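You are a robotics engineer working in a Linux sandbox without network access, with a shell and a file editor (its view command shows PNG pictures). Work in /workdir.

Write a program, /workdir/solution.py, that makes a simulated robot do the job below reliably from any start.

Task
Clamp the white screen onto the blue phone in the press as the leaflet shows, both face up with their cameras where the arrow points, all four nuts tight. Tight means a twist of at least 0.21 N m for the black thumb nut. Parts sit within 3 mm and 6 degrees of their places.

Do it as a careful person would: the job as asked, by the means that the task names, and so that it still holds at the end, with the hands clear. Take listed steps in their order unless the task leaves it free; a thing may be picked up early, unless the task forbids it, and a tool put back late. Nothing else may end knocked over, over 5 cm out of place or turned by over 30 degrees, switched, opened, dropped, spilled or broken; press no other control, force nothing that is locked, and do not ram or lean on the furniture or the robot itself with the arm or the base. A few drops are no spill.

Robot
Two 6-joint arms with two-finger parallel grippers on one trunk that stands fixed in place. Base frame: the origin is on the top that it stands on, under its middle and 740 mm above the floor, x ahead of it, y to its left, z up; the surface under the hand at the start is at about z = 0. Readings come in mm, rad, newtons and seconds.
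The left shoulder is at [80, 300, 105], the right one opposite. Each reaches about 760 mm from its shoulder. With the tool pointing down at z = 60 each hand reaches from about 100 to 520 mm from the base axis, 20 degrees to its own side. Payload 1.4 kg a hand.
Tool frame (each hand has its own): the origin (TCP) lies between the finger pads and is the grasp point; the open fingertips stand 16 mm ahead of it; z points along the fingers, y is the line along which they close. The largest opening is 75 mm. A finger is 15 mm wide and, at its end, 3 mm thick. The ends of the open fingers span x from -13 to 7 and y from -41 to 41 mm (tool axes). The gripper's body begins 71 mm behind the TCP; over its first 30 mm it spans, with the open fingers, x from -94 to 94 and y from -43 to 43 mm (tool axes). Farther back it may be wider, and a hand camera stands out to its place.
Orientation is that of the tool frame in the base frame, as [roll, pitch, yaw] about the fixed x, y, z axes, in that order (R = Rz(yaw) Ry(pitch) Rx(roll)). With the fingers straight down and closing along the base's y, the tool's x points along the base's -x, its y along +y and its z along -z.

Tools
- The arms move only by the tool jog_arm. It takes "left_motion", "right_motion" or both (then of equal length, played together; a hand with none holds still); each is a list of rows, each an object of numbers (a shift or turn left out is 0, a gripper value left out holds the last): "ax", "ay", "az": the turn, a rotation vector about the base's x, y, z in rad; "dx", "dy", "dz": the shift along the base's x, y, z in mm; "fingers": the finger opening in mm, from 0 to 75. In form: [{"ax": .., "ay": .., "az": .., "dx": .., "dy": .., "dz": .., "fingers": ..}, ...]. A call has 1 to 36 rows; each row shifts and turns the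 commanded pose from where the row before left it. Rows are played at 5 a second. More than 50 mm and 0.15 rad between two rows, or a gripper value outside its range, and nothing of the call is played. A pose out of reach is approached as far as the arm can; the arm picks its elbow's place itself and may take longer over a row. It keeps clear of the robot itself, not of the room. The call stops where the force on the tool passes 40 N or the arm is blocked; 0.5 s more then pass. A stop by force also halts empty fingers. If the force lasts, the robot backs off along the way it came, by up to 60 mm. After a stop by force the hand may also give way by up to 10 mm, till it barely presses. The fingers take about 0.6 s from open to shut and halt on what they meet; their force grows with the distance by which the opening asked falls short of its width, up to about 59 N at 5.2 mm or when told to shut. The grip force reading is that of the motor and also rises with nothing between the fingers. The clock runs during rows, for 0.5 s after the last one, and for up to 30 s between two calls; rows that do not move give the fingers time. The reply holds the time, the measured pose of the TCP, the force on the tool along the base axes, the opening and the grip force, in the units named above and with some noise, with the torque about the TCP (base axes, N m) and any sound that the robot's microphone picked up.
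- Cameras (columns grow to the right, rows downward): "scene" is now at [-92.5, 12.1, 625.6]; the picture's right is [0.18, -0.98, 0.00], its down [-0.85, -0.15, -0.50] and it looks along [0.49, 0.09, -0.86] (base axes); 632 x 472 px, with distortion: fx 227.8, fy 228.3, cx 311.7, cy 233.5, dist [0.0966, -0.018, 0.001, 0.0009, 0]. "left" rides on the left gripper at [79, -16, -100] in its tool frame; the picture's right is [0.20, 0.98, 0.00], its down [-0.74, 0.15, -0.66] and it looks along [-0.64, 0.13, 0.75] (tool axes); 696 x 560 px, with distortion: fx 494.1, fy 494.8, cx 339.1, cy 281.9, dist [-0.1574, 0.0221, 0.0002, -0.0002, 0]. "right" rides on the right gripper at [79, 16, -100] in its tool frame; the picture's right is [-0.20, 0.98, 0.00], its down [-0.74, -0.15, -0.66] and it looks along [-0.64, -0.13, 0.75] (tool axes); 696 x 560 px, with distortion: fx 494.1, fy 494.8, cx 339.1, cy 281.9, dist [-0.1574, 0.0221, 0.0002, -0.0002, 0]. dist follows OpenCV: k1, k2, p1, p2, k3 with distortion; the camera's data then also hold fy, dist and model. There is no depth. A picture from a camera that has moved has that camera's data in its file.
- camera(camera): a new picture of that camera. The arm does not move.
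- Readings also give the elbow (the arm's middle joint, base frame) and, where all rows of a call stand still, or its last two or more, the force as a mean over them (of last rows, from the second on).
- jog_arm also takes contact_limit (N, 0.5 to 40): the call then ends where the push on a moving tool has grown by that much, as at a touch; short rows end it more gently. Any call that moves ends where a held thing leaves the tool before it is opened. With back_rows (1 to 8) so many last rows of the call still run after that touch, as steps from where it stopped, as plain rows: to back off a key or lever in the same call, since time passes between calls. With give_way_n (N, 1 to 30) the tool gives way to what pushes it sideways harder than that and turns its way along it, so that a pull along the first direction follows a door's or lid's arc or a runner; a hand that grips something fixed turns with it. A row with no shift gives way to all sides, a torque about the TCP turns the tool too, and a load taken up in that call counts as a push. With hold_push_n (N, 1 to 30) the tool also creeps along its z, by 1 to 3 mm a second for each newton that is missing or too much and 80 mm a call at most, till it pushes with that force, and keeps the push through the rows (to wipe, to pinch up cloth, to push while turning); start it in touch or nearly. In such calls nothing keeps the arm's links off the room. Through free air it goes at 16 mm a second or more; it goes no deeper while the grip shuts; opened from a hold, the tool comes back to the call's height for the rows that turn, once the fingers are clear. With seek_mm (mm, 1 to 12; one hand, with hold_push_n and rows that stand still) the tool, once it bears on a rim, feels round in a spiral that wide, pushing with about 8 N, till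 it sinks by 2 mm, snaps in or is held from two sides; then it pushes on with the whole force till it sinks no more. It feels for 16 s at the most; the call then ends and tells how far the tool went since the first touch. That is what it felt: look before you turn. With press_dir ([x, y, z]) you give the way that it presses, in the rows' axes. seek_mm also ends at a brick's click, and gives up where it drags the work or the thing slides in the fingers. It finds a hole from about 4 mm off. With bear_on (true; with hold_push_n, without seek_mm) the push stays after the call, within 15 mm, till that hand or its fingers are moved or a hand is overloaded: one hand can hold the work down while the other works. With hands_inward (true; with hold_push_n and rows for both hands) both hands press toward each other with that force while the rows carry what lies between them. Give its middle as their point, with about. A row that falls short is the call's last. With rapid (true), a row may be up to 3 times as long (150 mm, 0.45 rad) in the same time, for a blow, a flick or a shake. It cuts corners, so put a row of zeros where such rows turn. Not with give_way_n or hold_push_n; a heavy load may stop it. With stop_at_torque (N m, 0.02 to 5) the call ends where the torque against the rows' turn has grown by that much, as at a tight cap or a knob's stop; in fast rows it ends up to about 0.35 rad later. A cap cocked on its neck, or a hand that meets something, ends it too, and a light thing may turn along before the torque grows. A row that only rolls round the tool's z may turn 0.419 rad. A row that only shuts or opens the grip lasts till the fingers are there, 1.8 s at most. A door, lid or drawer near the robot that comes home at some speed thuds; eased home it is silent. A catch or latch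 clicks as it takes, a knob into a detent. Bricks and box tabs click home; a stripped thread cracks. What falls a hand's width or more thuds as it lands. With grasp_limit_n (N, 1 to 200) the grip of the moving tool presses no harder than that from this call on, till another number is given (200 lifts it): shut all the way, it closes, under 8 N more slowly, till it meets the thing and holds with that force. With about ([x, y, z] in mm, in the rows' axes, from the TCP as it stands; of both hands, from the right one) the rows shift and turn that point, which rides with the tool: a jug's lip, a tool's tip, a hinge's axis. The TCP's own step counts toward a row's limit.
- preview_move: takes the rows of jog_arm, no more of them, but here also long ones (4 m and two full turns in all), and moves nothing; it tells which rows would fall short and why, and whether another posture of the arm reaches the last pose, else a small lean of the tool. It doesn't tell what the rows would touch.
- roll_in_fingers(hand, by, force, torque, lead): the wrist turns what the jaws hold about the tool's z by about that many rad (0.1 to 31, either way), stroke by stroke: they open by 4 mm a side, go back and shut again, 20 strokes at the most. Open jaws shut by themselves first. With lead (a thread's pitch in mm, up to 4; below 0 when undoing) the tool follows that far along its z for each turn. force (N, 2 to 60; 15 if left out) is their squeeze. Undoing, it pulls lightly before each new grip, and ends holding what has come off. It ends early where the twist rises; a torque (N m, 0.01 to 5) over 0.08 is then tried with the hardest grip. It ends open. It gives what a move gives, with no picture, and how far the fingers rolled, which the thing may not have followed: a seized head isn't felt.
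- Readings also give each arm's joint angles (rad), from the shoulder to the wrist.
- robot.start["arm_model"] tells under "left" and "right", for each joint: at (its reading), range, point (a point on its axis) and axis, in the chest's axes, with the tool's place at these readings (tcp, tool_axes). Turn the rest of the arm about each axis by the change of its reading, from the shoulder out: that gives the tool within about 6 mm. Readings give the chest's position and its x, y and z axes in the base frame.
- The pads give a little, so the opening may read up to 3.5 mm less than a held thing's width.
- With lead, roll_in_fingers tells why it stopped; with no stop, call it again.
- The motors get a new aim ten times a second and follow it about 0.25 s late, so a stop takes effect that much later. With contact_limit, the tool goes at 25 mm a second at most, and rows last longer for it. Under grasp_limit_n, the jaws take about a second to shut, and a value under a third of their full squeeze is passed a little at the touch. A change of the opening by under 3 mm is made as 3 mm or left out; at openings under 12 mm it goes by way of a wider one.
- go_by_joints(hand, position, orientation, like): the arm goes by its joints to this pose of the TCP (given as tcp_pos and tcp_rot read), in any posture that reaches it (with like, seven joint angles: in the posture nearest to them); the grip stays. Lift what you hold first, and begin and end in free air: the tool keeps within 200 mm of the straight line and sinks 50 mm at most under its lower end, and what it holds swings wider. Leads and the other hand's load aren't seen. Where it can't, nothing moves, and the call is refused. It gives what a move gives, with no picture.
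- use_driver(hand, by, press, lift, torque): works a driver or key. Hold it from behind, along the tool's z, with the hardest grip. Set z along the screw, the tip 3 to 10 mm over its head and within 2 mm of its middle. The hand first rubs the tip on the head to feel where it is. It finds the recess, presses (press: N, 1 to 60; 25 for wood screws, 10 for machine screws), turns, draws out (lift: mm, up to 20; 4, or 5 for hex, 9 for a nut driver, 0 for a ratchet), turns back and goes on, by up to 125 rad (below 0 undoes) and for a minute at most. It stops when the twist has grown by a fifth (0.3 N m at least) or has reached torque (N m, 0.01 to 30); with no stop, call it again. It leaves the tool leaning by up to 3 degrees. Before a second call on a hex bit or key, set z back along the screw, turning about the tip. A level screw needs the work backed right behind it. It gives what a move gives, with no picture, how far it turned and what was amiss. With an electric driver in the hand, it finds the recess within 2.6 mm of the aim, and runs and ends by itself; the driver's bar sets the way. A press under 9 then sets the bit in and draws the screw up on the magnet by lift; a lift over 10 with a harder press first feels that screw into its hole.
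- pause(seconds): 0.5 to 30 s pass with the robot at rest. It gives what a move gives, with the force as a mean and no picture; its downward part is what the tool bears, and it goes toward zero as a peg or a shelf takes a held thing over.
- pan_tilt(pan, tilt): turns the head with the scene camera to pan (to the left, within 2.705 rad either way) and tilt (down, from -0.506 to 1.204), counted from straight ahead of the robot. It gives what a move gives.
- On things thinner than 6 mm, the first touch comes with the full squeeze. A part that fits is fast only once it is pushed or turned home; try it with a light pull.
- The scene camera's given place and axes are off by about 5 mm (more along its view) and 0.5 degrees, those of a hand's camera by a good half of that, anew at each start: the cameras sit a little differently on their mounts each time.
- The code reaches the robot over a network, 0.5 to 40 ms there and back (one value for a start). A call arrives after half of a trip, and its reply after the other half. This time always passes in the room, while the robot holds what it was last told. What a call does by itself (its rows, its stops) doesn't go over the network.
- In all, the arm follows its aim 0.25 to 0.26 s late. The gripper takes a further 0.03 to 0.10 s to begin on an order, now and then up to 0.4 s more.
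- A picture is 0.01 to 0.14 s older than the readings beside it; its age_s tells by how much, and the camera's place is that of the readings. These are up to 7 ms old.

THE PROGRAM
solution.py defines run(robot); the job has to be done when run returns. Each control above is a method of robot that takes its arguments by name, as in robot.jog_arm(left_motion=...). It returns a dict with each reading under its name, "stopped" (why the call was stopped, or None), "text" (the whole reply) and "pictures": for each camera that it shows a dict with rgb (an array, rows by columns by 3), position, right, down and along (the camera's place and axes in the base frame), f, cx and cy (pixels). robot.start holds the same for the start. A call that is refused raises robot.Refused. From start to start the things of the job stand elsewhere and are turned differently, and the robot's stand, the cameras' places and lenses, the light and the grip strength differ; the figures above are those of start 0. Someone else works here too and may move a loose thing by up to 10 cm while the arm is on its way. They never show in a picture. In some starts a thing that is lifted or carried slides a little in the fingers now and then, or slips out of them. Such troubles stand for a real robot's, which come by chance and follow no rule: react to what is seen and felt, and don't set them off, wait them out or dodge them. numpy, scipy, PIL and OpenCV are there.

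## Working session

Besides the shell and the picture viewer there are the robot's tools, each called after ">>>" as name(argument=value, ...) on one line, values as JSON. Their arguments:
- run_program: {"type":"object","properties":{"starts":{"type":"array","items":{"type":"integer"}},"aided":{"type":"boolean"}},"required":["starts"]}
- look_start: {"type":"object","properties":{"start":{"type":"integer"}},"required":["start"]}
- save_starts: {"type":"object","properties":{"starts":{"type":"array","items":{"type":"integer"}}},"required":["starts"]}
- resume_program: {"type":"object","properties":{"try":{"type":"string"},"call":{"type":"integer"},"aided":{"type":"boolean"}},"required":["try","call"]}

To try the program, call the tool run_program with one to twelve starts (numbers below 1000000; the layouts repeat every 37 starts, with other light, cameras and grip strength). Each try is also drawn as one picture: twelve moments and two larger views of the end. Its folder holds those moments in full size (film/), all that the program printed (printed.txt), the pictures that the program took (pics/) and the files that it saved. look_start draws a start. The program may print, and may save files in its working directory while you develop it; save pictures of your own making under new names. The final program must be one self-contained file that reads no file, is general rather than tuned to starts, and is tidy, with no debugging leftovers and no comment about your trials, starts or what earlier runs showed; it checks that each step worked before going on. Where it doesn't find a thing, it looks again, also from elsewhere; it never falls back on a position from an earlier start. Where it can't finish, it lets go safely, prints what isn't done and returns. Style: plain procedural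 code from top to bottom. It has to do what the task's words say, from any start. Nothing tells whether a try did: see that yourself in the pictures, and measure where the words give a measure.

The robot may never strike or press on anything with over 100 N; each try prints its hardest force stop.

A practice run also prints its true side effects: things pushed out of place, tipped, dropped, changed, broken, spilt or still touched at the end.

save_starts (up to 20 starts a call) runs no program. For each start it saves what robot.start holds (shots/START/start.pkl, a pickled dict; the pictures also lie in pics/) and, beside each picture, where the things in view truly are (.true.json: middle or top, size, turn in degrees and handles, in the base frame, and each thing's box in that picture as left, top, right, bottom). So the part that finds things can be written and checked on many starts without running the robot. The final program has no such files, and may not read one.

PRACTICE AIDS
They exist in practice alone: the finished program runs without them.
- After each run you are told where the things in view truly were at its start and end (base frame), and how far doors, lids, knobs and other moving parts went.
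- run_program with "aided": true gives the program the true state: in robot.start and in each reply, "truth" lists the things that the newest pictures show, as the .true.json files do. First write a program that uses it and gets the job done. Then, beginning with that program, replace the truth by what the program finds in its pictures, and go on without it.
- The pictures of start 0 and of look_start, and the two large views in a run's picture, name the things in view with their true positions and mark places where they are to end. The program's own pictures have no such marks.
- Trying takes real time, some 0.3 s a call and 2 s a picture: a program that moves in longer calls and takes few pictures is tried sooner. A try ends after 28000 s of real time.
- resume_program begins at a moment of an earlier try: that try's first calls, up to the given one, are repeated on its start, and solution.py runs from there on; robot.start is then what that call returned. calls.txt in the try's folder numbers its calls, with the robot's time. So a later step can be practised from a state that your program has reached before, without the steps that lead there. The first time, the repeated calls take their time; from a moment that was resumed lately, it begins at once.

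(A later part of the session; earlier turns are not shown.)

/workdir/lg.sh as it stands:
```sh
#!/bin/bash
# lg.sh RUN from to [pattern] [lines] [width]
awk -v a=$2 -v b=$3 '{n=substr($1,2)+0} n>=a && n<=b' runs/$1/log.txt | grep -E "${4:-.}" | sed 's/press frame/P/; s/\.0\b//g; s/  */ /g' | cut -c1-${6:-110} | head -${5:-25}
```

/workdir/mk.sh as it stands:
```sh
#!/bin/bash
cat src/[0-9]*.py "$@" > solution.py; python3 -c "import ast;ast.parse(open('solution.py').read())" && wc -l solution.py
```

View /workdir/runs/047_start127/film.png

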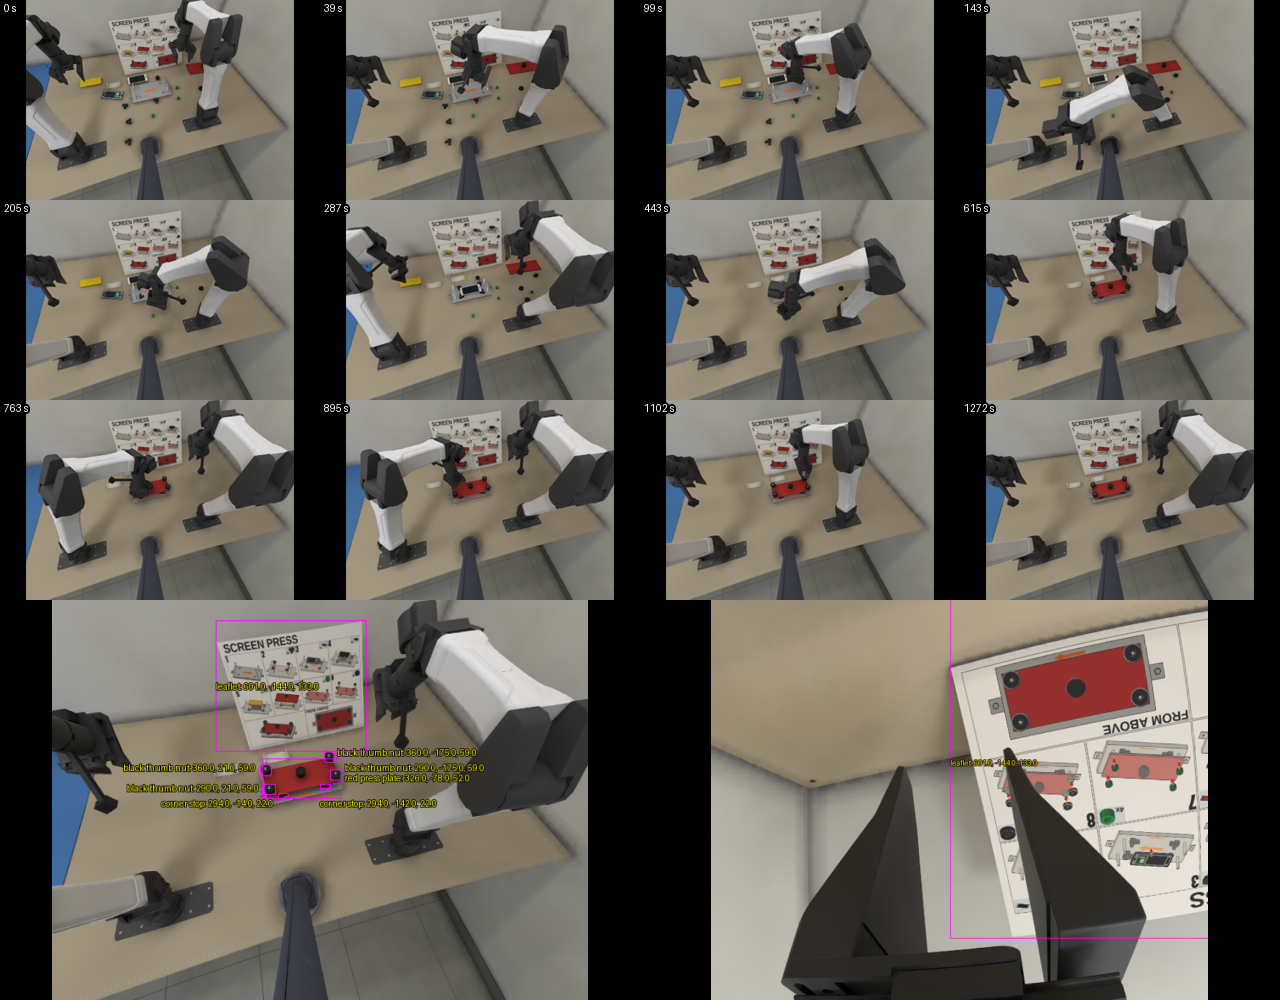

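```bash
cd /workdir && ./lg.sh 047_start128 196 285 "" 70 170
```

```text
[197 p65] refit pad 0.99 1031 d [ 0.3 0. 0.1 0. -0. 0. ]
[197 p65] press left 1.00 443 (326 -178.7 0 y-90 t0)
[198 p65] settle True [ 0.8 -0.4 -2.1 0.2 0.2 -0.1] F [ 4.9 -6.6 1.2]
[199 p66] refit pad 0.99 1029 d [-0.1 -0. -0.1 0.1 0. -0.1]
[199 p66] press left 0.92 1040 (325.9 -178.9 0 y-90 t0)
[201 p66] settle True [-0.2 0.3 -0.7 0.3 0.3 -0. ] F [ 0.8 -0.8 -1.2]
[202 p66] mv 1 miss [-0.4 1.2 0.4 0.1 0.2 0.1] F [-1.1 1.6 -0.5]
[203 p66] mv 1 miss [-1.1 1.8 0.6 0.1 0.3 0. ] F [ 3.5 -5. 0.7]
[203 p66] PUT True
[206 p67] press left 0.95 1193 (325.8 -178.9 0 y-90 t0)
[206 p67] refit pad 1.00 545 d [ 3.1 0.6 -0. 0. 0.3 0. ]
[208 p68] press left 0.92 850 (325.8 -178.9 0 y-89.9 t0)
[208 p68] refit pad 1.00 369 d [ 3.3 0.9 -1.4 0.1 0.7 0. ]
[208 p68] SITS False pad
[208 p68] PLAN pad right slot 0 cost 1.1 seat [0, 0, 0, 0, 0] gap 73 at (324.6 -175.9 23.4 y90 t0.8)
[211 p69] press right 0.81 1196 (325.8 -178.9 0 y-89.9 t0)
[211 p69] refit pad 1.00 700 d [-2. 0.5 -0.2 0.2 -1.1 0.2]
[212 p69] settle True [ 0.4 -0.2 0.9 -0.1 -0. -0.2] F [-0.1 -0.2 2. ]
[213 p70] refit pad 0.90 881 d [ 0.1 -0.8 -0.5 0.2 0.6 -0.4]
[214 p70] settle True [-0.6 0. -0.7 -0.1 0.3 0.3] F [-4.1 -2.8 0. ]
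[215 p70] mv 1 miss [ 0.8 0.1 0.9 -0.1 0.2 0.2] F [-0.2 0.4 1.1]
[218 p71] refit pad 0.97 1035 d [ 0.4 -0.1 -0.1 -0. -0.2 -0. ]
[218 p71] TAKE True gap 52.5 grip 4
[220 p72] refit pad 0.97 1028 d [-0. 0. 0. -0.1 -0. 0. ]
[220 p72] press right 0.67 442 (325.8 -178.9 0 y-89.9 t0)
[221 p72] settle True [-0.1 1.5 1.8 0.1 0.1 0.3] F [-0.3 1.1 1.2]
[222 p73] refit pad 0.98 1037 d [-0.1 -0.1 0. -0.4 -0. -0.1]
[222 p73] press right 0.86 1096 (325.8 -178.9 0 y-89.9 t0)
[223 p73] settle True [-0.1 0.2 0. 0.2 -0.3 -0.2] F [-0.6 0.1 0.8]
[224 p73] mv 1 miss [-0.7 -0.6 1.1 0. -0. 0. ] F [0.1 0.9 1.1]
[225 p73] mv 1 miss [-1.2 -1.1 1.2 0. -0. 0. ] F [0.7 0.1 0.5]
[225 p73] PUT True
[228 p74] press right 0.88 1267 (325.8 -178.9 0 y-89.9 t0)
[228 p74] refit pad 0.91 699 d [-1. 1.8 -0.4 -0.1 0.1 0.2]
[228 p74] SITS True pad
[228 p74] KIND pad True 317
[228 p74] PLAN plate right slot 0 cost 0.2 seat [0, 0, 3.4, 0, 0] gap 45 at (408.6 -405 -2.4 y71.6 t0.4)
[231 p75] press right none
[231 p75] refit plate 0.95 997 d [-2.3 1.5 1.3 -0.4 0. -0.5]
[232 p75] settle True [ 0.3 0.7 -0.4 -0.1 0.3 0.3] F [ 2.5 -1. 1.5]
[233 p76] refit plate 0.94 1069 d [-0.3 -0.1 0.2 -0.1 0.1 -0. ]
[234 p76] settle True [-0.3 0.3 -0.1 0. 0.3 0.2] F [1.7 0. 1.1]
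[235 p76] mv 1 miss [-0.2 0.1 1. 0. 0.2 0.1] F [-1.7 1.3 0.8]
[238 p77] refit plate 0.90 976 d [ 0. 0.2 0.4 0.1 -0. 0.1]
[238 p77] TAKE True gap 28.9 grip 41.8
[240 p78] refit plate 0.91 989 d [-0.1 0. -0.1 -0. -0. -0. ]
[240 p78] press right none
[241 p78] settle True [-0.6 -1.3 1.3 -0.3 0.1 -0.1] F [-1. -0.8 -2.9]
[242 p79] refit plate 0.92 996 d [-0. 0. -0. -0. -0. 0.]
[242 p79] press right none
[246 p79] settle True [ 0.2 -0.5 0.5 -0.3 0.1 -0. ] F [-1.2 -0.9 -2.8]
[247 p79] mv 1 miss [-0.5 -0.1 -0.6 0. -0.1 -0.1] F [ 0.3 0.1 -2.6]
[248 p79] mv 1 miss [-0.3 0.3 0.4 0.2 -0.3 -0.1] F [ 2.8 -0.5 2.8]
[248 p79] PUT True
[251 p80] press right 0.90 1615 (325.8 -178.9 0 y-89.9 t0)
[251 p80] refit plate 0.91 955 d [-0. 0.4 -0.4 0. 0. -0.1]
[251 p80] SITS True plate
[251 p80] KIND plate True 336
[251 p80] PLAN spring right slot 2 cost 1 seat [0, 0, 5.24, 0, 0] gap 35 at (105.4 -529.7 -2.2 y-0 t0.1)
[253 p81] press right none
[253 p81] refit spring 1.00 278 d [-0.7 -1.7 0.6 -0. -0. -0. ]
[254 p81] settle True [ 1.2 1.3 1.2 -0.1 -0.4 -0.1] F [ 1. -0.2 1.3]
[255 p82] refit spring 0.99 324 d [-0.1 -0.1 0.2 -0. 0. -0. ]
[257 p82] settle True [-0.4 0.3 -0.1 0.1 0.1 0.1] F [0.2 0.3 0.8]
[258 p82] mv 1 miss [-0.2 -0.8 -0.3 0. 0.1 0.1] F [-0.4 1.5 1.4]
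[261 p83] refit spring 0.84 188 d [ 0.5 -0. 0.3 1. 0.2 -0. ]
[261 p83] TAKE True gap 16.6 grip 6.1
[263 p84] refit spring 0.93 209 d [ 0.2 -0. -0.3 0.3 0.1 -0. ]
[263 p84] press right 0.90 1092 (325.8 -178.9 0 y-89.9 t0)
[264 p84] settle True [-0.5 -0.7 1. 0.1 0.2 0.2] F [-0.4 0.2 1.6]
```

```bash
cd /workdir && cat src/65_handle.py
```

```text
# ---------------------------------------------------------------- taking a part


def refit(view, part, prior, shift, changes=(np.eye(4),), any_colour=False):
    """Fits a part near where it is thought to be, trying each of these changes to its pose."""
    model = KINDS[part["kind"]]["model"]
    if part is S["held"] and part["kind"] in SOFT:
        model = narrowed(model, min((gap_of(view["hand"]) + SOFT[part["kind"]]) / KINDS[part["kind"]]["width"], 1))
    if part is not S["held"] and part["kind"] == "plate" and upset(part):
        model = STEEP_PLATE
    if any_colour:
        model = any_coloured(model)
    reaches = (8, 6, 4, 3, 2, 2) if shift > 10 else (5, 4, 3, 2, 2)
    return best_fit(view, model, [part["T"] @ change for change in changes], prior, shift, reaches, in_the_way(part))


def see_lying(view, part, doubt):
    """Improves the pose of a loose part; tells whether it is still there.

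    The first look also tells which way a screen points, and adds to the lead of a fallen stop's likelier side up.
    """
    kind, first, astray = part["kind"], doubt > 5, part["kind"] == S["astray"]
    slant = 2 if kind in ("phone", "screen") else 0.4
    if on_press(part) or (astray and 0.06 < tilt_of(part["T"]) < 3.08):
        slant = doubt
    prior = spread(doubt, doubt, doubt / 2, slant, slant, 0.1 if kind in ROUND else doubt)
    shift = int(2 * doubt * view["f"] / np.linalg.norm(view["cam"][:3, 3] - part["T"][:3, 3]))
    found = refit(view, part, prior, shift, [flat(0, 0, 0, a) for a in (0, np.pi)[:1 + (kind == "screen" and first)]])
    on_dark = astray and kind in SMALL and found["match"] < 0.62
    if on_dark:
        found = refit(view, part, prior, shift, any_colour=True)
    if found["match"] < (0.7 if on_dark else 0.55 if kind == "plate" and upset(part) else 0.62) or found["length"] < 60:
        return False
    part.update(T=found["T"], worth=1)
    if kind == "stop" and astray and first:
        fits = [refit(view, part, prior, 4, [change], on_dark) for change in (np.eye(4), STOP_TURNED_OVER)]
        same, other = [f["length"] * (2 - 1 / max(f["match"], 0.1)) - 10 * f["T"][2, 2] for f in fits]
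        lead = part.get("lead", 0) + same - other
        part.update(T=fits[int(lead < 0)]["T"], lead=abs(lead))
    return True


def see_held(view):
    """Finds how the held part sits in the fingers, trying ever greater slips; tells whether it was seen."""
    part, tool = S["held"], tool_of(view["hand"])
    kind, pads = part["kind"], S["grip"] @ pose(PAD_POINT)
    part["T"], G = tool @ inv(S["grip"]), carried(inv(pads))
    roll = {"spring": 8, "nut": 2, "stop": 2, "screen": 2}.get(kind, 0.6)
    best = dict(match=0.0)
    for doubt, pitches in ((2, [0]), (5, [0, -0.15, 0.15]), (9, [0, -0.3, 0.3, -0.6, 0.6, -0.9, 0.9, -1.2, 1.2])):
        prior = G.T @ spread(doubt, 0.4, doubt, roll, 1.5 * doubt, doubt if kind == "plate" else 0.6) @ G
        found = refit(view, part, prior, 5 * doubt, [pads @ pose(R=turn([0, a, 0])) @ inv(pads) for a in pitches])
        best = found if found["match"] > best["match"] + 0.05 else best
        if best["match"] > 0.72:
            break
    if best["match"] < 0.55:
        return False
    part["T"], S["grip"] = best["T"], inv(best["T"]) @ tool
    return True


def free_height(hand, tool, lift, least):
    """How far a tool pose must be lifted to be clear for a journey."""
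    boxes, balls = obstacles(hand, passing=True), np.vstack([gripper_balls(hand, 75), load_balls()])
    heights = least + np.arange(0, 80, 10)
    q = joints_of(hand, np.array([lift(tool, h) for h in heights]))
    return heights[np.argmax(np.where(leeway(hand, q) > 0.02, clearance(hand, q, balls, boxes, 9), -99))]


def rise(hand, least=25):
    """Lifts the tool clear; a part that it holds on the press comes straight off the posts first."""
    first = 12
    if S["held"] is not None and on_press(S["held"]):
        first = max(first, POST_TOP + 3 - lowest_of(dict(S["held"], T=tool_of(hand) @ inv(S["grip"]))))
    tool = lifted(tool_of(hand), first)
    stopped = move(hand, [tool, backed(tool, free_height(hand, tool, backed, max(least - first, 0)))], step=15)
    allow_for_lag(hand)
    return not stopped


def holds(hand):
    """Whether the opening is that of the part that the hand should hold."""
    return -9 < gap_of(hand) - KINDS[S["held"]["kind"]]["width"] < (7 if upset(S["held"]) else 3)


def grip_on(hand, part, meant):
    """The grip after the fingers have shut and drawn the part into their middle."""
    if part["kind"] in ROUND:
        x, y = (inv(part["T"]) @ meant)[:2, 1]
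        part["T"] = part["T"] @ flat(0, 0, 0, np.arctan2(-x, y))
    return inv(part["T"]) @ meant @ stepped(step_of(inv(meant) @ tool_of(hand)) * (1, 0, 1, 0, 1, 0))


def approach(plan):
    """Brings the open fingers down at the plan's part; gives the pose that they were meant to reach, or None."""
    hand, part, seat, tool_at_part = plan["hand"], plan["part"], plan["seat"], plan["tool"]
    kind, planned, tool = KINDS[part["kind"]], part["T"], tool_at_part(part, seat)
    part["failed"].append((hand, tool))
    if not travel(hand, backed(tool, free_height(hand, tool, backed, 45)), plan["gap"]):
        return None
    view = look(hand)
    learn_from_press(view)
    for other in S["parts"]:
        if other is not part and not other["placed"] and np.linalg.norm(middle_of(other) - middle_of(part)) < 130:
            see_lying(view, other, 5)
    if not see_lying(view, part, 6):
        forget(part, planned[:3, 3])
        note_parts(view)
        return None
    shift, angle = gap_between(planned, part["T"])
    stages = [backed(tool_at_part(part, seat)[None], h) for h in (0, 14)]
    if shift > 15 or angle > 0.3 or cost_of(hand, stages, plan["gap"], obstacles(hand, [part]), -1.5)[0] == NEVER:
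        part["failed"] = part["failed"][:-1] if shift > 2 else part["failed"]
        return None
    handle = apply(part["T"], KNOB) if part["kind"] == "plate" else corners_of(part["T"], kind["low"], kind["high"])
    over = handle[:, 2].max() - apply(tool_at_part(part, seat), tips_of(plan["gap"]))[:, 2].min()
    if settle(hand, backed(tool_at_part(part, seat), over + 4), 2, 3) and see_lying(look(hand), part, 2):
        tool = tool_at_part(part, seat)
        settle(hand, backed(tool, over + 2), 1.2, 3)
        move(hand, [tool], step=6)
        if np.linalg.norm(way_between(tool_of(hand), tool)[:3]) > 1.5:
            allow_for_lag(hand)
            move(hand, [tool], step=6)
        if way_between(tool, tool_of(hand))[2] < 3.5:
            if part["kind"] == "screen":
                move(hand, [lifted(tool, -4.5)], step=2)
            return tool
    rise(hand)
    return None


def take(plan):
    """Picks up the plan's part and lifts it; tells whether the hand has it."""
    hand, part, tool = plan["hand"], plan["part"], approach(plan)
    if tool is None:
        return False
    set_fingers(hand, 0, KINDS[part["kind"]]["squeeze"], rest=2)
    S["held"], S["grip"] = part, grip_on(hand, part, tool)
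    if not holds(hand):
        let_go(hand, plan["gap"])
        return False
    if not (rise(hand) and holds(hand) and see_held(look(hand))):
        get_rid_of_load(hand)
        return False
    return True


def shove(plan):
    """Takes a leaning part by its edges and slides it up onto its stand, where it tips flat."""
    hand, part, tool = plan["hand"], plan["part"], approach(plan)
    if tool is not None:
        set_fingers(hand, 0, KINDS[part["kind"]]["squeeze"], rest=2)
        if gap_of(hand) > 45:
            shift = shove_of(part)
            move(hand, [lifted(tool, 2), shift @ lifted(tool, 2)], step=5)
            part["T"] = flat(*(shift @ part["T"])[:2, 3], STAND[1][2] - 1, yaw_of(part["T"]))
        else:
            move(hand, [lifted(tool, 6)])
        let_go(hand, SHOVE_GAP)


def let_go(hand, gap):
    set_fingers(hand, gap, rest=2)
    S["held"] = None
    return rise(hand)


# ---------------------------------------------------------------- putting a part in its place

# How far above its place a part first meets what guides it.
ENTRY = {"stop": 12, "phone": 14, "screen": 6, "pad": 4, "plate": 34.6, "spring": 28.4, "nut": 9}
NUDGES = [(0, 0), (0, 0), (0, 0), (0, 0), (1.2, 0), (-1.2, 0), (0, 1.2), (0, -1.2)]


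def see_press(hand):
    """Looks at the held part and at the press; gives the press's pose as the hand sees it, or None without the part."""
    view = look(hand)
    if not (holds(hand) and see_held(view)):
        return None
    found = learn_from_press(view)
    return press_pose() if found is None else found["T"]


def height_over(hand, goal):
    return (tool_of(hand) @ inv(S["grip"]))[2, 3] - goal[2, 3]


def lower_in(hand, goal):
    """Lowers the held part to its goal, feeling first whether it enters; tells whether it got there.

    A spring that misses its post gives way in the fingers, so it is looked at on the way down.
    """
    kind = S["held"]["kind"]
    if kind == "screen":
        goal = lifted(goal, max(0, 22 - apply(goal @ S["grip"], tips_of(59))[:, 2].min()))
    tool = goal @ S["grip"]
    for depth, lag in ((5.5, 3), (10, 3.8)) if kind == "spring" else ((7, 3.8),):
        height = max(ENTRY[kind] - depth, 0)
        if not holds(hand) or move(hand, [lifted(tool, height)], step=3):
            return False
        if kind == "spring" and not (holds(hand) and see_held(look(hand)) and tilt_of(S["held"]["T"]) < 0.3):
            return False
        if height_over(hand, goal) > height + lag:
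            return False
    tool = lifted(tool, (goal @ S["grip"] - tool)[2, 3])
    stopped = move(hand, [lifted(tool, -1.5)], step=5)
    if not stopped and height_over(hand, goal) > 2:
        stopped = move(hand, [lifted(tool, -4)], step=3)
    return not stopped and height_over(hand, goal) < 2.5


def put(plan):
    """Carries the held part to its slot and lowers it in, unless it slips on the way; tells whether it went in."""
    hand, part, grip = plan["hand"], S["held"], S["grip"]
    entry = ENTRY[part["kind"]]
    cost, goal = best_goal(hand, part, grip, press_pose() @ slots_of(part["kind"])[plan["slot"]], obstacles(hand), -2)
    slot = inv(press_pose()) @ goal
    if cost >= NEVER or not holds(hand) or not travel(hand, lifted(goal, hover_height(goal)) @ grip):
        return False
    for k, nudge in enumerate(NUDGES):
        press = see_press(hand)
        shift, angle = gap_between(grip, S["grip"])
        if press is None or shift > 4 or angle > 0.12:
            break
        goal = press @ slot @ flat(*nudge)
        if k == 0:
            settle(hand, lifted(goal, entry + 9) @ S["grip"], 2, 4)
            continue
        settle(hand, lifted(goal, entry + 3) @ S["grip"], 0.8, 8)
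        if lower_in(hand, goal):
            part.update(T=press_pose() @ slot, placed=True, slot=plan["slot"])
            return True
        move(hand, [lifted(tool_of(hand), entry + 5 - height_over(hand, goal))], step=6)
        allow_for_lag(hand)
    rise(hand, 12)
    return False


def lay_down(hand, spot):
    """Lays the held part on a free spot of the bench."""
    part = S["held"]
    cost, goal = best_goal(hand, part, S["grip"], spot, obstacles(hand))
    tool = goal @ S["grip"]
    if cost >= NEVER or not travel(hand, lifted(tool, free_height(hand, tool, lifted, 35))):
        return False
    move(hand, [lifted(tool, 12)], step=15)
    allow_for_lag(hand)
    move(hand, [lifted(tool, -5)], step=3, contact_limit=14)
    part.update(T=tipped(dict(part, T=tool_of(hand) @ inv(S["grip"]))), failed=[])
    let_go(hand, min(KINDS[part["kind"]]["width"] + 12, 75))
    return True


def check_place(hand, part, least=0.5):
    """Looks whether a part is in its slot; if it is not, the part counts as loose again."""
    for again in (False, True):
        if again:
            rise(hand, 40)
        view = look(hand)
        press = learn_from_press(view)
        found = refit(view, part, spread(3, 3, 3, 3, 3, 0.1 if part["kind"] in ROUND else 3), 25 if again else 10)
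        if found["match"] > least:
            seen = press_pose() @ inv(press["T"]) @ found["T"] if press else found["T"]
            shift, angle = gap_between(part["T"], seen)
            if (shift < 3.6 and angle < 0.105) if part["kind"] in ROUND else (shift < 2.6 and angle < 0.07):
                return
    part["placed"] = False
    if part["kind"] == "nut" and found["match"] > least and seen[2, 3] < part["T"][2, 3] - 4 and shift < 8:
        # A nut slides over the thread only if it is upside down.
        part["T"], S["astray"] = flat(*seen[:3, 3]) @ turned_over(13), "nut"
    elif found["match"] > 0.75:
        part["T"] = seen
    else:
        forget(part, part["T"][:3, 3])
```

```bash
cd /workdir && sed -n 1,40p src/10_geom.py && cat src/70_screw.py src/80_main.py
```

```text
"""Clamps the white screen onto the blue phone in the press.

The head's camera finds the press; the hands' cameras find the parts and show the arms' errors. The corner stops,
phone, screen, pad, plate, springs and nuts are then put in one by one, each checked in a picture, and the nuts are
tightened crosswise. A part that slips or is not where it was is sought again.
"""
from itertools import compress

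import cv2
import numpy as np
from numpy.linalg import inv
from scipy.optimize import linear_sum_assignment
from scipy.sparse.csgraph import dijkstra
from scipy.spatial.transform import Rotation

# The state of the job:
#   robot, reply   the robot and its last reply;  aim: each hand's commanded pose;  parked: whether an arm is folded up
#   state, doubt   the estimate of the arms' errors and of the press's place;  mount: each camera's pose on its tool
#   parts          the parts that are known;  held, grip: the one in the fingers, and the tool's pose in its frame
#   astray         the kind of a part that may have fallen;  last_seen: where to seek it
#   vantage        postures from which to search the bench;  fresh: sinks for those that have been used
#   slack          by how much the clearances are eased after no grip was found
S = {}


# ---------------------------------------------------------------- geometry (mm, rad; poses are 4 x 4)

UP = np.array([0.0, 0.0, 1.0])


def unit(v):
    v = np.asarray(v, float)
    return v / (np.linalg.norm(v, axis=-1, keepdims=True) + 1e-12)


def turn(v):
    return cv2.Rodrigues(np.asarray(v, float))[0]


def turn_of(R):


# ---------------------------------------------------------------- screwing the nuts down
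# A stance is a hand, its grip on a nut, and the angles about the post at which its strokes begin and end.

PITCH = 1.25
SNUG = 52.0  # the height at which a nut is just clear of its spring
TOUCH, TIGHT = 0.17, 0.45  # N m as read: well over the 0.21 that is asked, as the reading includes the joints' friction


def round_nut(nut, grip, angles):
    return np.array([flat(*nut["T"][:3, 3], a) @ grip for a in angles])


def best_stance(nut):
    """The stance that gives long strokes with little lean, or None."""
    best, angles = dict(worth=-NEVER), np.arange(48) * np.pi / 24
    for hand in HANDS:
        boxes = obstacles(hand, [nut])
        for lean in (0, 0.1, 0.2, 0.3, 0.4, 0.52):
            grip = inv(nut["T"]) @ tool_on(nut, (0, 0, 0, lean, 0))
            tools = round_nut(nut, grip, angles)
            good = (cost_of(hand, [tools], 42, boxes) < NEVER) & (leeway(hand, joints_of(hand, tools)) > 0.08)
            good &= np.abs(joints_of(hand, tools)[:, 5]) < 1.85
            count, first = max((np.argmin(np.roll(good, -k)), k) for k in range(len(good)))
            end, span = angles[first], angles[max(count - 1, 0)]
            way_in = cost_of(hand, [backed(round_nut(nut, grip, [end + span / 2]), 92 - nut["T"][2, 3])], 44, boxes)[0]
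            worth = span - 3 * lean - 0.3 * S["parked"][hand]
            if span > 0.7 and way_in < NEVER and worth > best["worth"]:
                best = dict(worth=worth, hand=hand, nut=nut, grip=grip, lean=lean,
                            begin=end + span, end=end, middle=end + span / 2)
    return best if "hand" in best else None


def see_nut(hand, nut):
    """Measures where a nut is on its post."""
    view = look(hand)
    learn_from_press(view)
    found = refit(view, nut, spread(0.7, 0.7, 4, 1, 1, 0.1), 14)
    if found["match"] > 0.6:
        nut["T"] = flat(*found["T"][:3, 3])


def come_to_nut(nut):
    """Brings open fingers round a nut on its post; gives the stance, or None."""
    stance = best_stance(nut)
    if stance is None:
        return None
    hand, grip, middle = stance["hand"], stance["grip"], [stance["middle"]]
    if not travel(hand, backed(round_nut(nut, grip, middle)[0], 92 - nut["T"][2, 3]), 44):
        return None
    settle(hand, backed(round_nut(nut, grip, middle)[0], 15), 1.5, 2)
    see_nut(hand, nut)
    return stance if settle(hand, round_nut(nut, grip, middle)[0], 1, 3) else None


def angle_of(stance):
    return stance["middle"] + wrap(yaw_of(tool_of(stance["hand"]) @ inv(stance["grip"])) - stance["middle"])


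def swing(stance, to, fingers, **options):
    """Sets the fingers, then turns the tool about the nut to an angle."""
    at = angle_of(stance)
    quick = stance["lean"] < 0.15 and abs(to - at) > 1
    angles = np.linspace(at, to, 2 + int(abs(to - at) / (0.4 if quick else 0.14)))[1:]
    poses = round_nut(stance["nut"], stance["grip"], angles)
    return move(stance["hand"], poses, fingers, wait=1, rapid=quick, **options)


def swing_open(stance, to):
    """Takes the twist off, opens the fingers and turns to an angle."""
    hand = stance["hand"]
    if twist_on(hand) > 0.2:
        move(hand, round_nut(stance["nut"], stance["grip"], [angle_of(stance)]))
    if swing(stance, to, 40):
        swing(stance, to, 40)
    allow_for_lag(hand)


def twist_on(hand):
    """The torque against the tool's roll, as it acts about the post."""
    along = tool_of(hand)[:3, 2]
    return S["reply"][hand + "_wrist_torque"] @ along / along[2]


def turn_nut(nut, most, until):
    """Turns a nut by so much at most, or until the twist is reached; notes the turn and the twist.

    Long ways are made in long strokes with a light grip; under load the steps are short.
    """
    stance, running = come_to_nut(nut), most > 5
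    step = 4 if running else 0.12 if nut.get("twist", 0) > TOUCH else 0.35
    nut.update(turned=0.0, twist=0.0)
    if stance is None:
        return
    hand = stance["hand"]
    for _ in range(60):
        if angle_of(stance) - stance["end"] < (0.6 if running else 0.15):
            swing_open(stance, stance["begin"])
        before = angle_of(stance)
        to = max(before - min(step, most - nut["turned"] + 0.05), stance["end"])
        stopped = swing(stance, to, 0, grasp_limit_n=20 if running else 200)
        if gap_of(hand) < 26:
            break
        turned = before - angle_of(stance)
        nut.update(turned=nut["turned"] + turned, twist=twist_on(hand))
        nut["T"] = lifted(nut["T"], -PITCH * turned / (2 * np.pi))
        if stopped or nut["twist"] > until or nut["turned"] > most - 0.1:
            break
        step = step if running else 0.12 if nut["twist"] > TOUCH else 0.35
    swing_open(stance, stance["middle"])
    if running:
        see_nut(hand, nut)
    rise(hand, 30)


def tighten_nuts():
    """Runs the nuts down, then goes round them crosswise until none gives any more; tells whether all are tight."""
    on_posts = {part["slot"]: part for part in S["parts"] if part["kind"] == "nut" and part["placed"]}
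    nuts = [on_posts[slot] for slot in (0, 2, 1, 3)]
    for nut in nuts:
        for _ in range(4):
            if nut["T"][2, 3] > SNUG + 2.5:
                turn_nut(nut, (nut["T"][2, 3] - SNUG) / PITCH * 2 * np.pi, TOUCH)
    until = TOUCH
    for _ in range(14):
        for nut in nuts:
            turn_nut(nut, 2, until)
        if all(nut["twist"] > TIGHT and nut["turned"] < 0.25 for nut in nuts):
            break
        if sum(nut["twist"] > TOUCH for nut in nuts) > 2:
            until = TIGHT
    return all(nut["twist"] > 0.35 and nut["T"][2, 3] < SNUG + 2.5 for nut in nuts)


# ---------------------------------------------------------------- the job


def lose_load(hand):
    """Notes that the part has left the fingers, and looks whether it has fallen into a slot right under them."""
    part, T = S["held"], tool_of(hand) @ inv(S["grip"])
    kind = part["kind"]
    let_go(hand, min(KINDS[kind]["width"] + 7, 75))
    for slot in free_slots(kind):
        for goal in alike(kind, press_pose() @ slots_of(kind)[slot]):
            if np.linalg.norm((T - goal)[:2, 3]) < 15 and (kind in ROUND or gap_between(T, goal)[1] < 0.4):
                part.update(T=goal, placed=True, slot=slot)
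                return check_place(hand, part, 0.65)
    return forget(part, T[:3, 3])


def get_rid_of_load(hand):
    """Lays down what the hand still holds, as level as the arm can."""
    part = S["held"]
    if holds(hand):
        rise(hand)
        R, across = (tool_of(hand) @ inv(S["grip"]))[:3, :3], tool_of(hand)[:3, 1]
        slants = sorted((pose(R=turn(a * across) @ R) for a in np.arange(-1.6, 1.7, 0.2)), key=tilt_of)
        spots, balls = free_spots(part)[:100], gripper_balls(hand, gap_of(hand) + 12)
        for slant in [np.eye(4)] + slants:
            slant = flat(0, 0, -lowest_of(dict(part, T=slant)), -yaw_of(slant)) @ slant
            short = max(0, (balls[:, 3] - apply(slant @ S["grip"], balls[:, :3])[:, 2]).max())
            if short < 6 and any(holds(hand) and lay_down(hand, spot @ lifted(slant, short)) for spot in spots):
                return
    if holds(hand):
        move(hand, [lifted(tool_of(hand), -tool_of(hand)[2, 3])], step=4, contact_limit=10)
    lose_load(hand)


def deliver(plan):
    """Takes the held part to its slot, or to the spot where it is to be gripped anew; tells whether it got there."""
    hand, part = plan["hand"], plan["part"]
    if plan["slot"] is None:
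        return lay_down(hand, plan["goal"])
    if not any(put(plan) for _ in range(3)):
        return False
    let_go(hand, KINDS[part["kind"]]["width"] + 7)
    check_place(hand, part)
    return True


def fit_one(kind):
    """Makes one attempt to bring a part of this kind to its place."""
    if lacking([kind]):
        S["astray"] = kind
        search([kind], S["last_seen"], 20)
    plan = plan_for(kind) if loose(kind) else None
    if plan is None:
        S["slack"] = min(S["slack"] + 1.5, 4.5)
        for part in loose(kind):
            forget(part, middle_of(part))
    elif plan["tool"] is tool_beside:
        shove(plan)
    elif take(plan):
        if plan["goal"] is None or not deliver(plan):
            get_rid_of_load(plan["hand"])
        S["slack"] = 0


def do_kind(kind):
    """Puts all parts of a kind in their places; tells whether they are there."""
    S.update(astray=None, last_seen=None)
    for _ in range(16 + 4 * KINDS[kind]["count"]):
        if count_placed(kind) < KINDS[kind]["count"]:
            fit_one(kind)
    return count_placed(kind) == KINDS[kind]["count"]


def do_job():
    """Does the steps in their order; gives what is left undone."""
    if not get_ready():
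        return "all of it: the press was not found"
    for k, kind in enumerate(KINDS):
        if not do_kind(kind):
            return "putting in place: " + ", ".join(list(KINDS)[k:]) + "; tightening the nuts"
    return None if tighten_nuts() else "tightening the nuts"


def run(robot):
    S.clear()
    S.update(robot=robot, reply=robot.start)
    try:
        undone = do_job()
    except robot.Refused as refusal:
        undone = f"what was left when the robot refused a move ({refusal})"
    for hand in HANDS if S["mount"] else ():
        if S["held"] is not None and not S["parked"][hand]:
            get_rid_of_load(hand)
        park(hand)
    print("Not done: " + undone if undone else "Done: the screen is clamped on the phone and all four nuts are tight.")
```

```bash
cd /workdir && ./lg.sh 047_start128 264 285 "" 40 190
```

```text
[264 p84] settle True [-0.5 -0.7 1. 0.1 0.2 0.2] F [-0.4 0.2 1.6]
[265 p85] refit spring 0.94 211 d [-0.1 -0.1 0.1 -0.5 0.1 -0. ]
[265 p85] press right 0.89 1089 (325.7 -178.9 0 y-90 t0)
[269 p85] settle True [ 0.6 -0.4 0.3 -0.3 0. 0. ] F [0.8 0. 0.6]
[270 p85] mv 1 miss [ 0.1 -1.7 1.8 -0.4 0. 0. ] F [1. 1.3 4.8]
[271 p86] refit spring 0.75 172 d [ 1.8 -0. 0.5 1.9 -4.7 0.1]
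[272 p86] mv 1 miss [-0.1 -2.1 2.9 -0.7 0.2 -0.1] F [-0.6 -0.1 6.6]
[273 p87] refit spring 0.56 134 d [ 1.7 -0. -0.1 4.3 -2.5 -0.2]
[273 p87] refit spring 0.94 228 d [ -0. 0.2 5. -2.9 -18.6 1.1]
[274 p87] mv 1 miss [ 0.5 0.3 -1.7 0. 0. -0. ] F [-0.9 0. -1.2]
[275 p88] refit spring 0.83 203 d [-0. 0. 0.2 0.3 -0.4 -0.1]
[275 p88] press right 0.89 1098 (325.7 -178.9 0 y-90 t0)
[276 p88] PUT False
[276 p88] PUT False
[276 p88] PUT False
[280 p88] STOP jog_arm stopped in row 7 (right hand): the force on the tool changed by as much as was asked; the commanded pose now lies on the row's line, as far along as the tool got []
[280 p88] mv 1 miss [-0.1 -0.5 6.5 -0.1 -0.1 -0.1] F [-0.4 2.3 3.1]
[282 p88] LAID
[282 p88] RID None
[282 p88] PLAN spring right slot 0 cost 1 seat [0, 0, 0.79, 0, 0] gap 35 at (212.2 -131.5 0 y110.2 t0)
[284 p89] press right 0.70 525 (325.7 -178.9 0 y-90 t0)
[284 p89] refit spring 0.99 281 d [ 1.9 -0.3 -1.5 0.1 -0. 0. ]
[285 p89] settle True [ 0.9 -0.7 1.1 0. -0. -0.1] F [ 0. -0.2 1.6]
```

```bash
cd /workdir && ./mk.sh && awk 'length>120' solution.py | wc -l && grep -n "open(\|pickle\|truth\|print(\|dbg\|time\." solution.py | head; python3 -m pyflakes solution.py 2>/dev/null | head; grep -n "#" solution.py | grep -v "# -----" | cut -c1-170
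```

```text
2322 solution.py
0
1203:def footprint(view, kind, T):
1298:    covered = footprint(view, kind, found["T"])
1335:        glass |= cv2.dilate(footprint(view, part["kind"], part["T"]), square, iterations=2)
2162:def swing_open(stance, to):
2191:            swing_open(stance, stance["begin"])
2203:    swing_open(stance, stance["middle"])
2322:    print("Not done: " + undone if undone else "Done: the screen is clamped on the phone and all four nuts are tight.")
16:# The state of the job:
17:#   robot, reply   the robot and its last reply;  aim: each hand's commanded pose;  parked: whether an arm is folded up
18:#   state, doubt   the estimate of the arms' errors and of the press's place;  mount: each camera's pose on its tool
19:#   parts          the parts that are known;  held, grip: the one in the fingers, and the tool's pose in its frame
20:#   astray         the kind of a part that may have fallen;  last_seen: where to seek it
21:#   vantage        postures from which to search the bench;  fresh: sinks for those that have been used
22:#   slack          by how much the clearances are eased after no grip was found
183:# An edge is a row: start, end, the normals of its two faces, the way out of the shape, the mix of red, green
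184:# and blue in which the shape stands out (zeros: any), and its weight where both faces are seen.
269:# Sections of a finger: z, back x, front x, and its inner and outer face, counted from the opening.
315:STANDS, STAND = [flat(-60, 125), flat(-220, 110)], ((-45, -20, 0), (45, 20, 11))  # of screen and phone, by the press
378:STOP_TURNED_OVER = turned_over(14) @ flat(0, 0, 0, np.pi / 2)  # the same outline, but for the chamfers
409:STEEP_PLATE = plate_model(4)  # seen edge-on, only the knob tells where the plate is
410:# The kinds of parts, in the order of the leaflet's steps.
420:SOFT = {"spring": 1.7, "pad": 0.4}  # by how much it stays wider than the opening that holds it
424:# A view is a dict: img, the lens, cam (the camera's pose) and free (the pixels that the gripper leaves free).
680:# A Kalman filter learns, from pictures of the press, each arm's joint offsets (6) and the error of its foot (6),
681:# and the press's place (x, y, yaw).
814:# The arm is a cloud of balls (x, y, z, radius); an obstacle is a box with a margin.
1215:# Per kind: the height and the areas of its patch of colour, and the patch's place along the part's x.
1270:    if kind == "plate":  # it may stand on a long edge against a post, and show no more than its upper edge
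1541:# A grip is the tool's pose in the part's frame. A seat names a grip: the point (x, y) between the pads, and the
1542:# tool's yaw, its lean about the line along which it closes, and its roll. Goals are poses of a part.
1988:# How far above its place a part first meets what guides it.
2087:        # A nut slides over the thread only if it is upside down.
2096:# A stance is a hand, its grip on a nut, and the angles about the post at which its strokes begin and end.
2099:SNUG = 52.0  # the height at which a nut is just clear of its spring
2100:TOUCH, TIGHT = 0.17, 0.45  # N m as read: well over the 0.21 that is asked, as the reading includes the joints' friction
```

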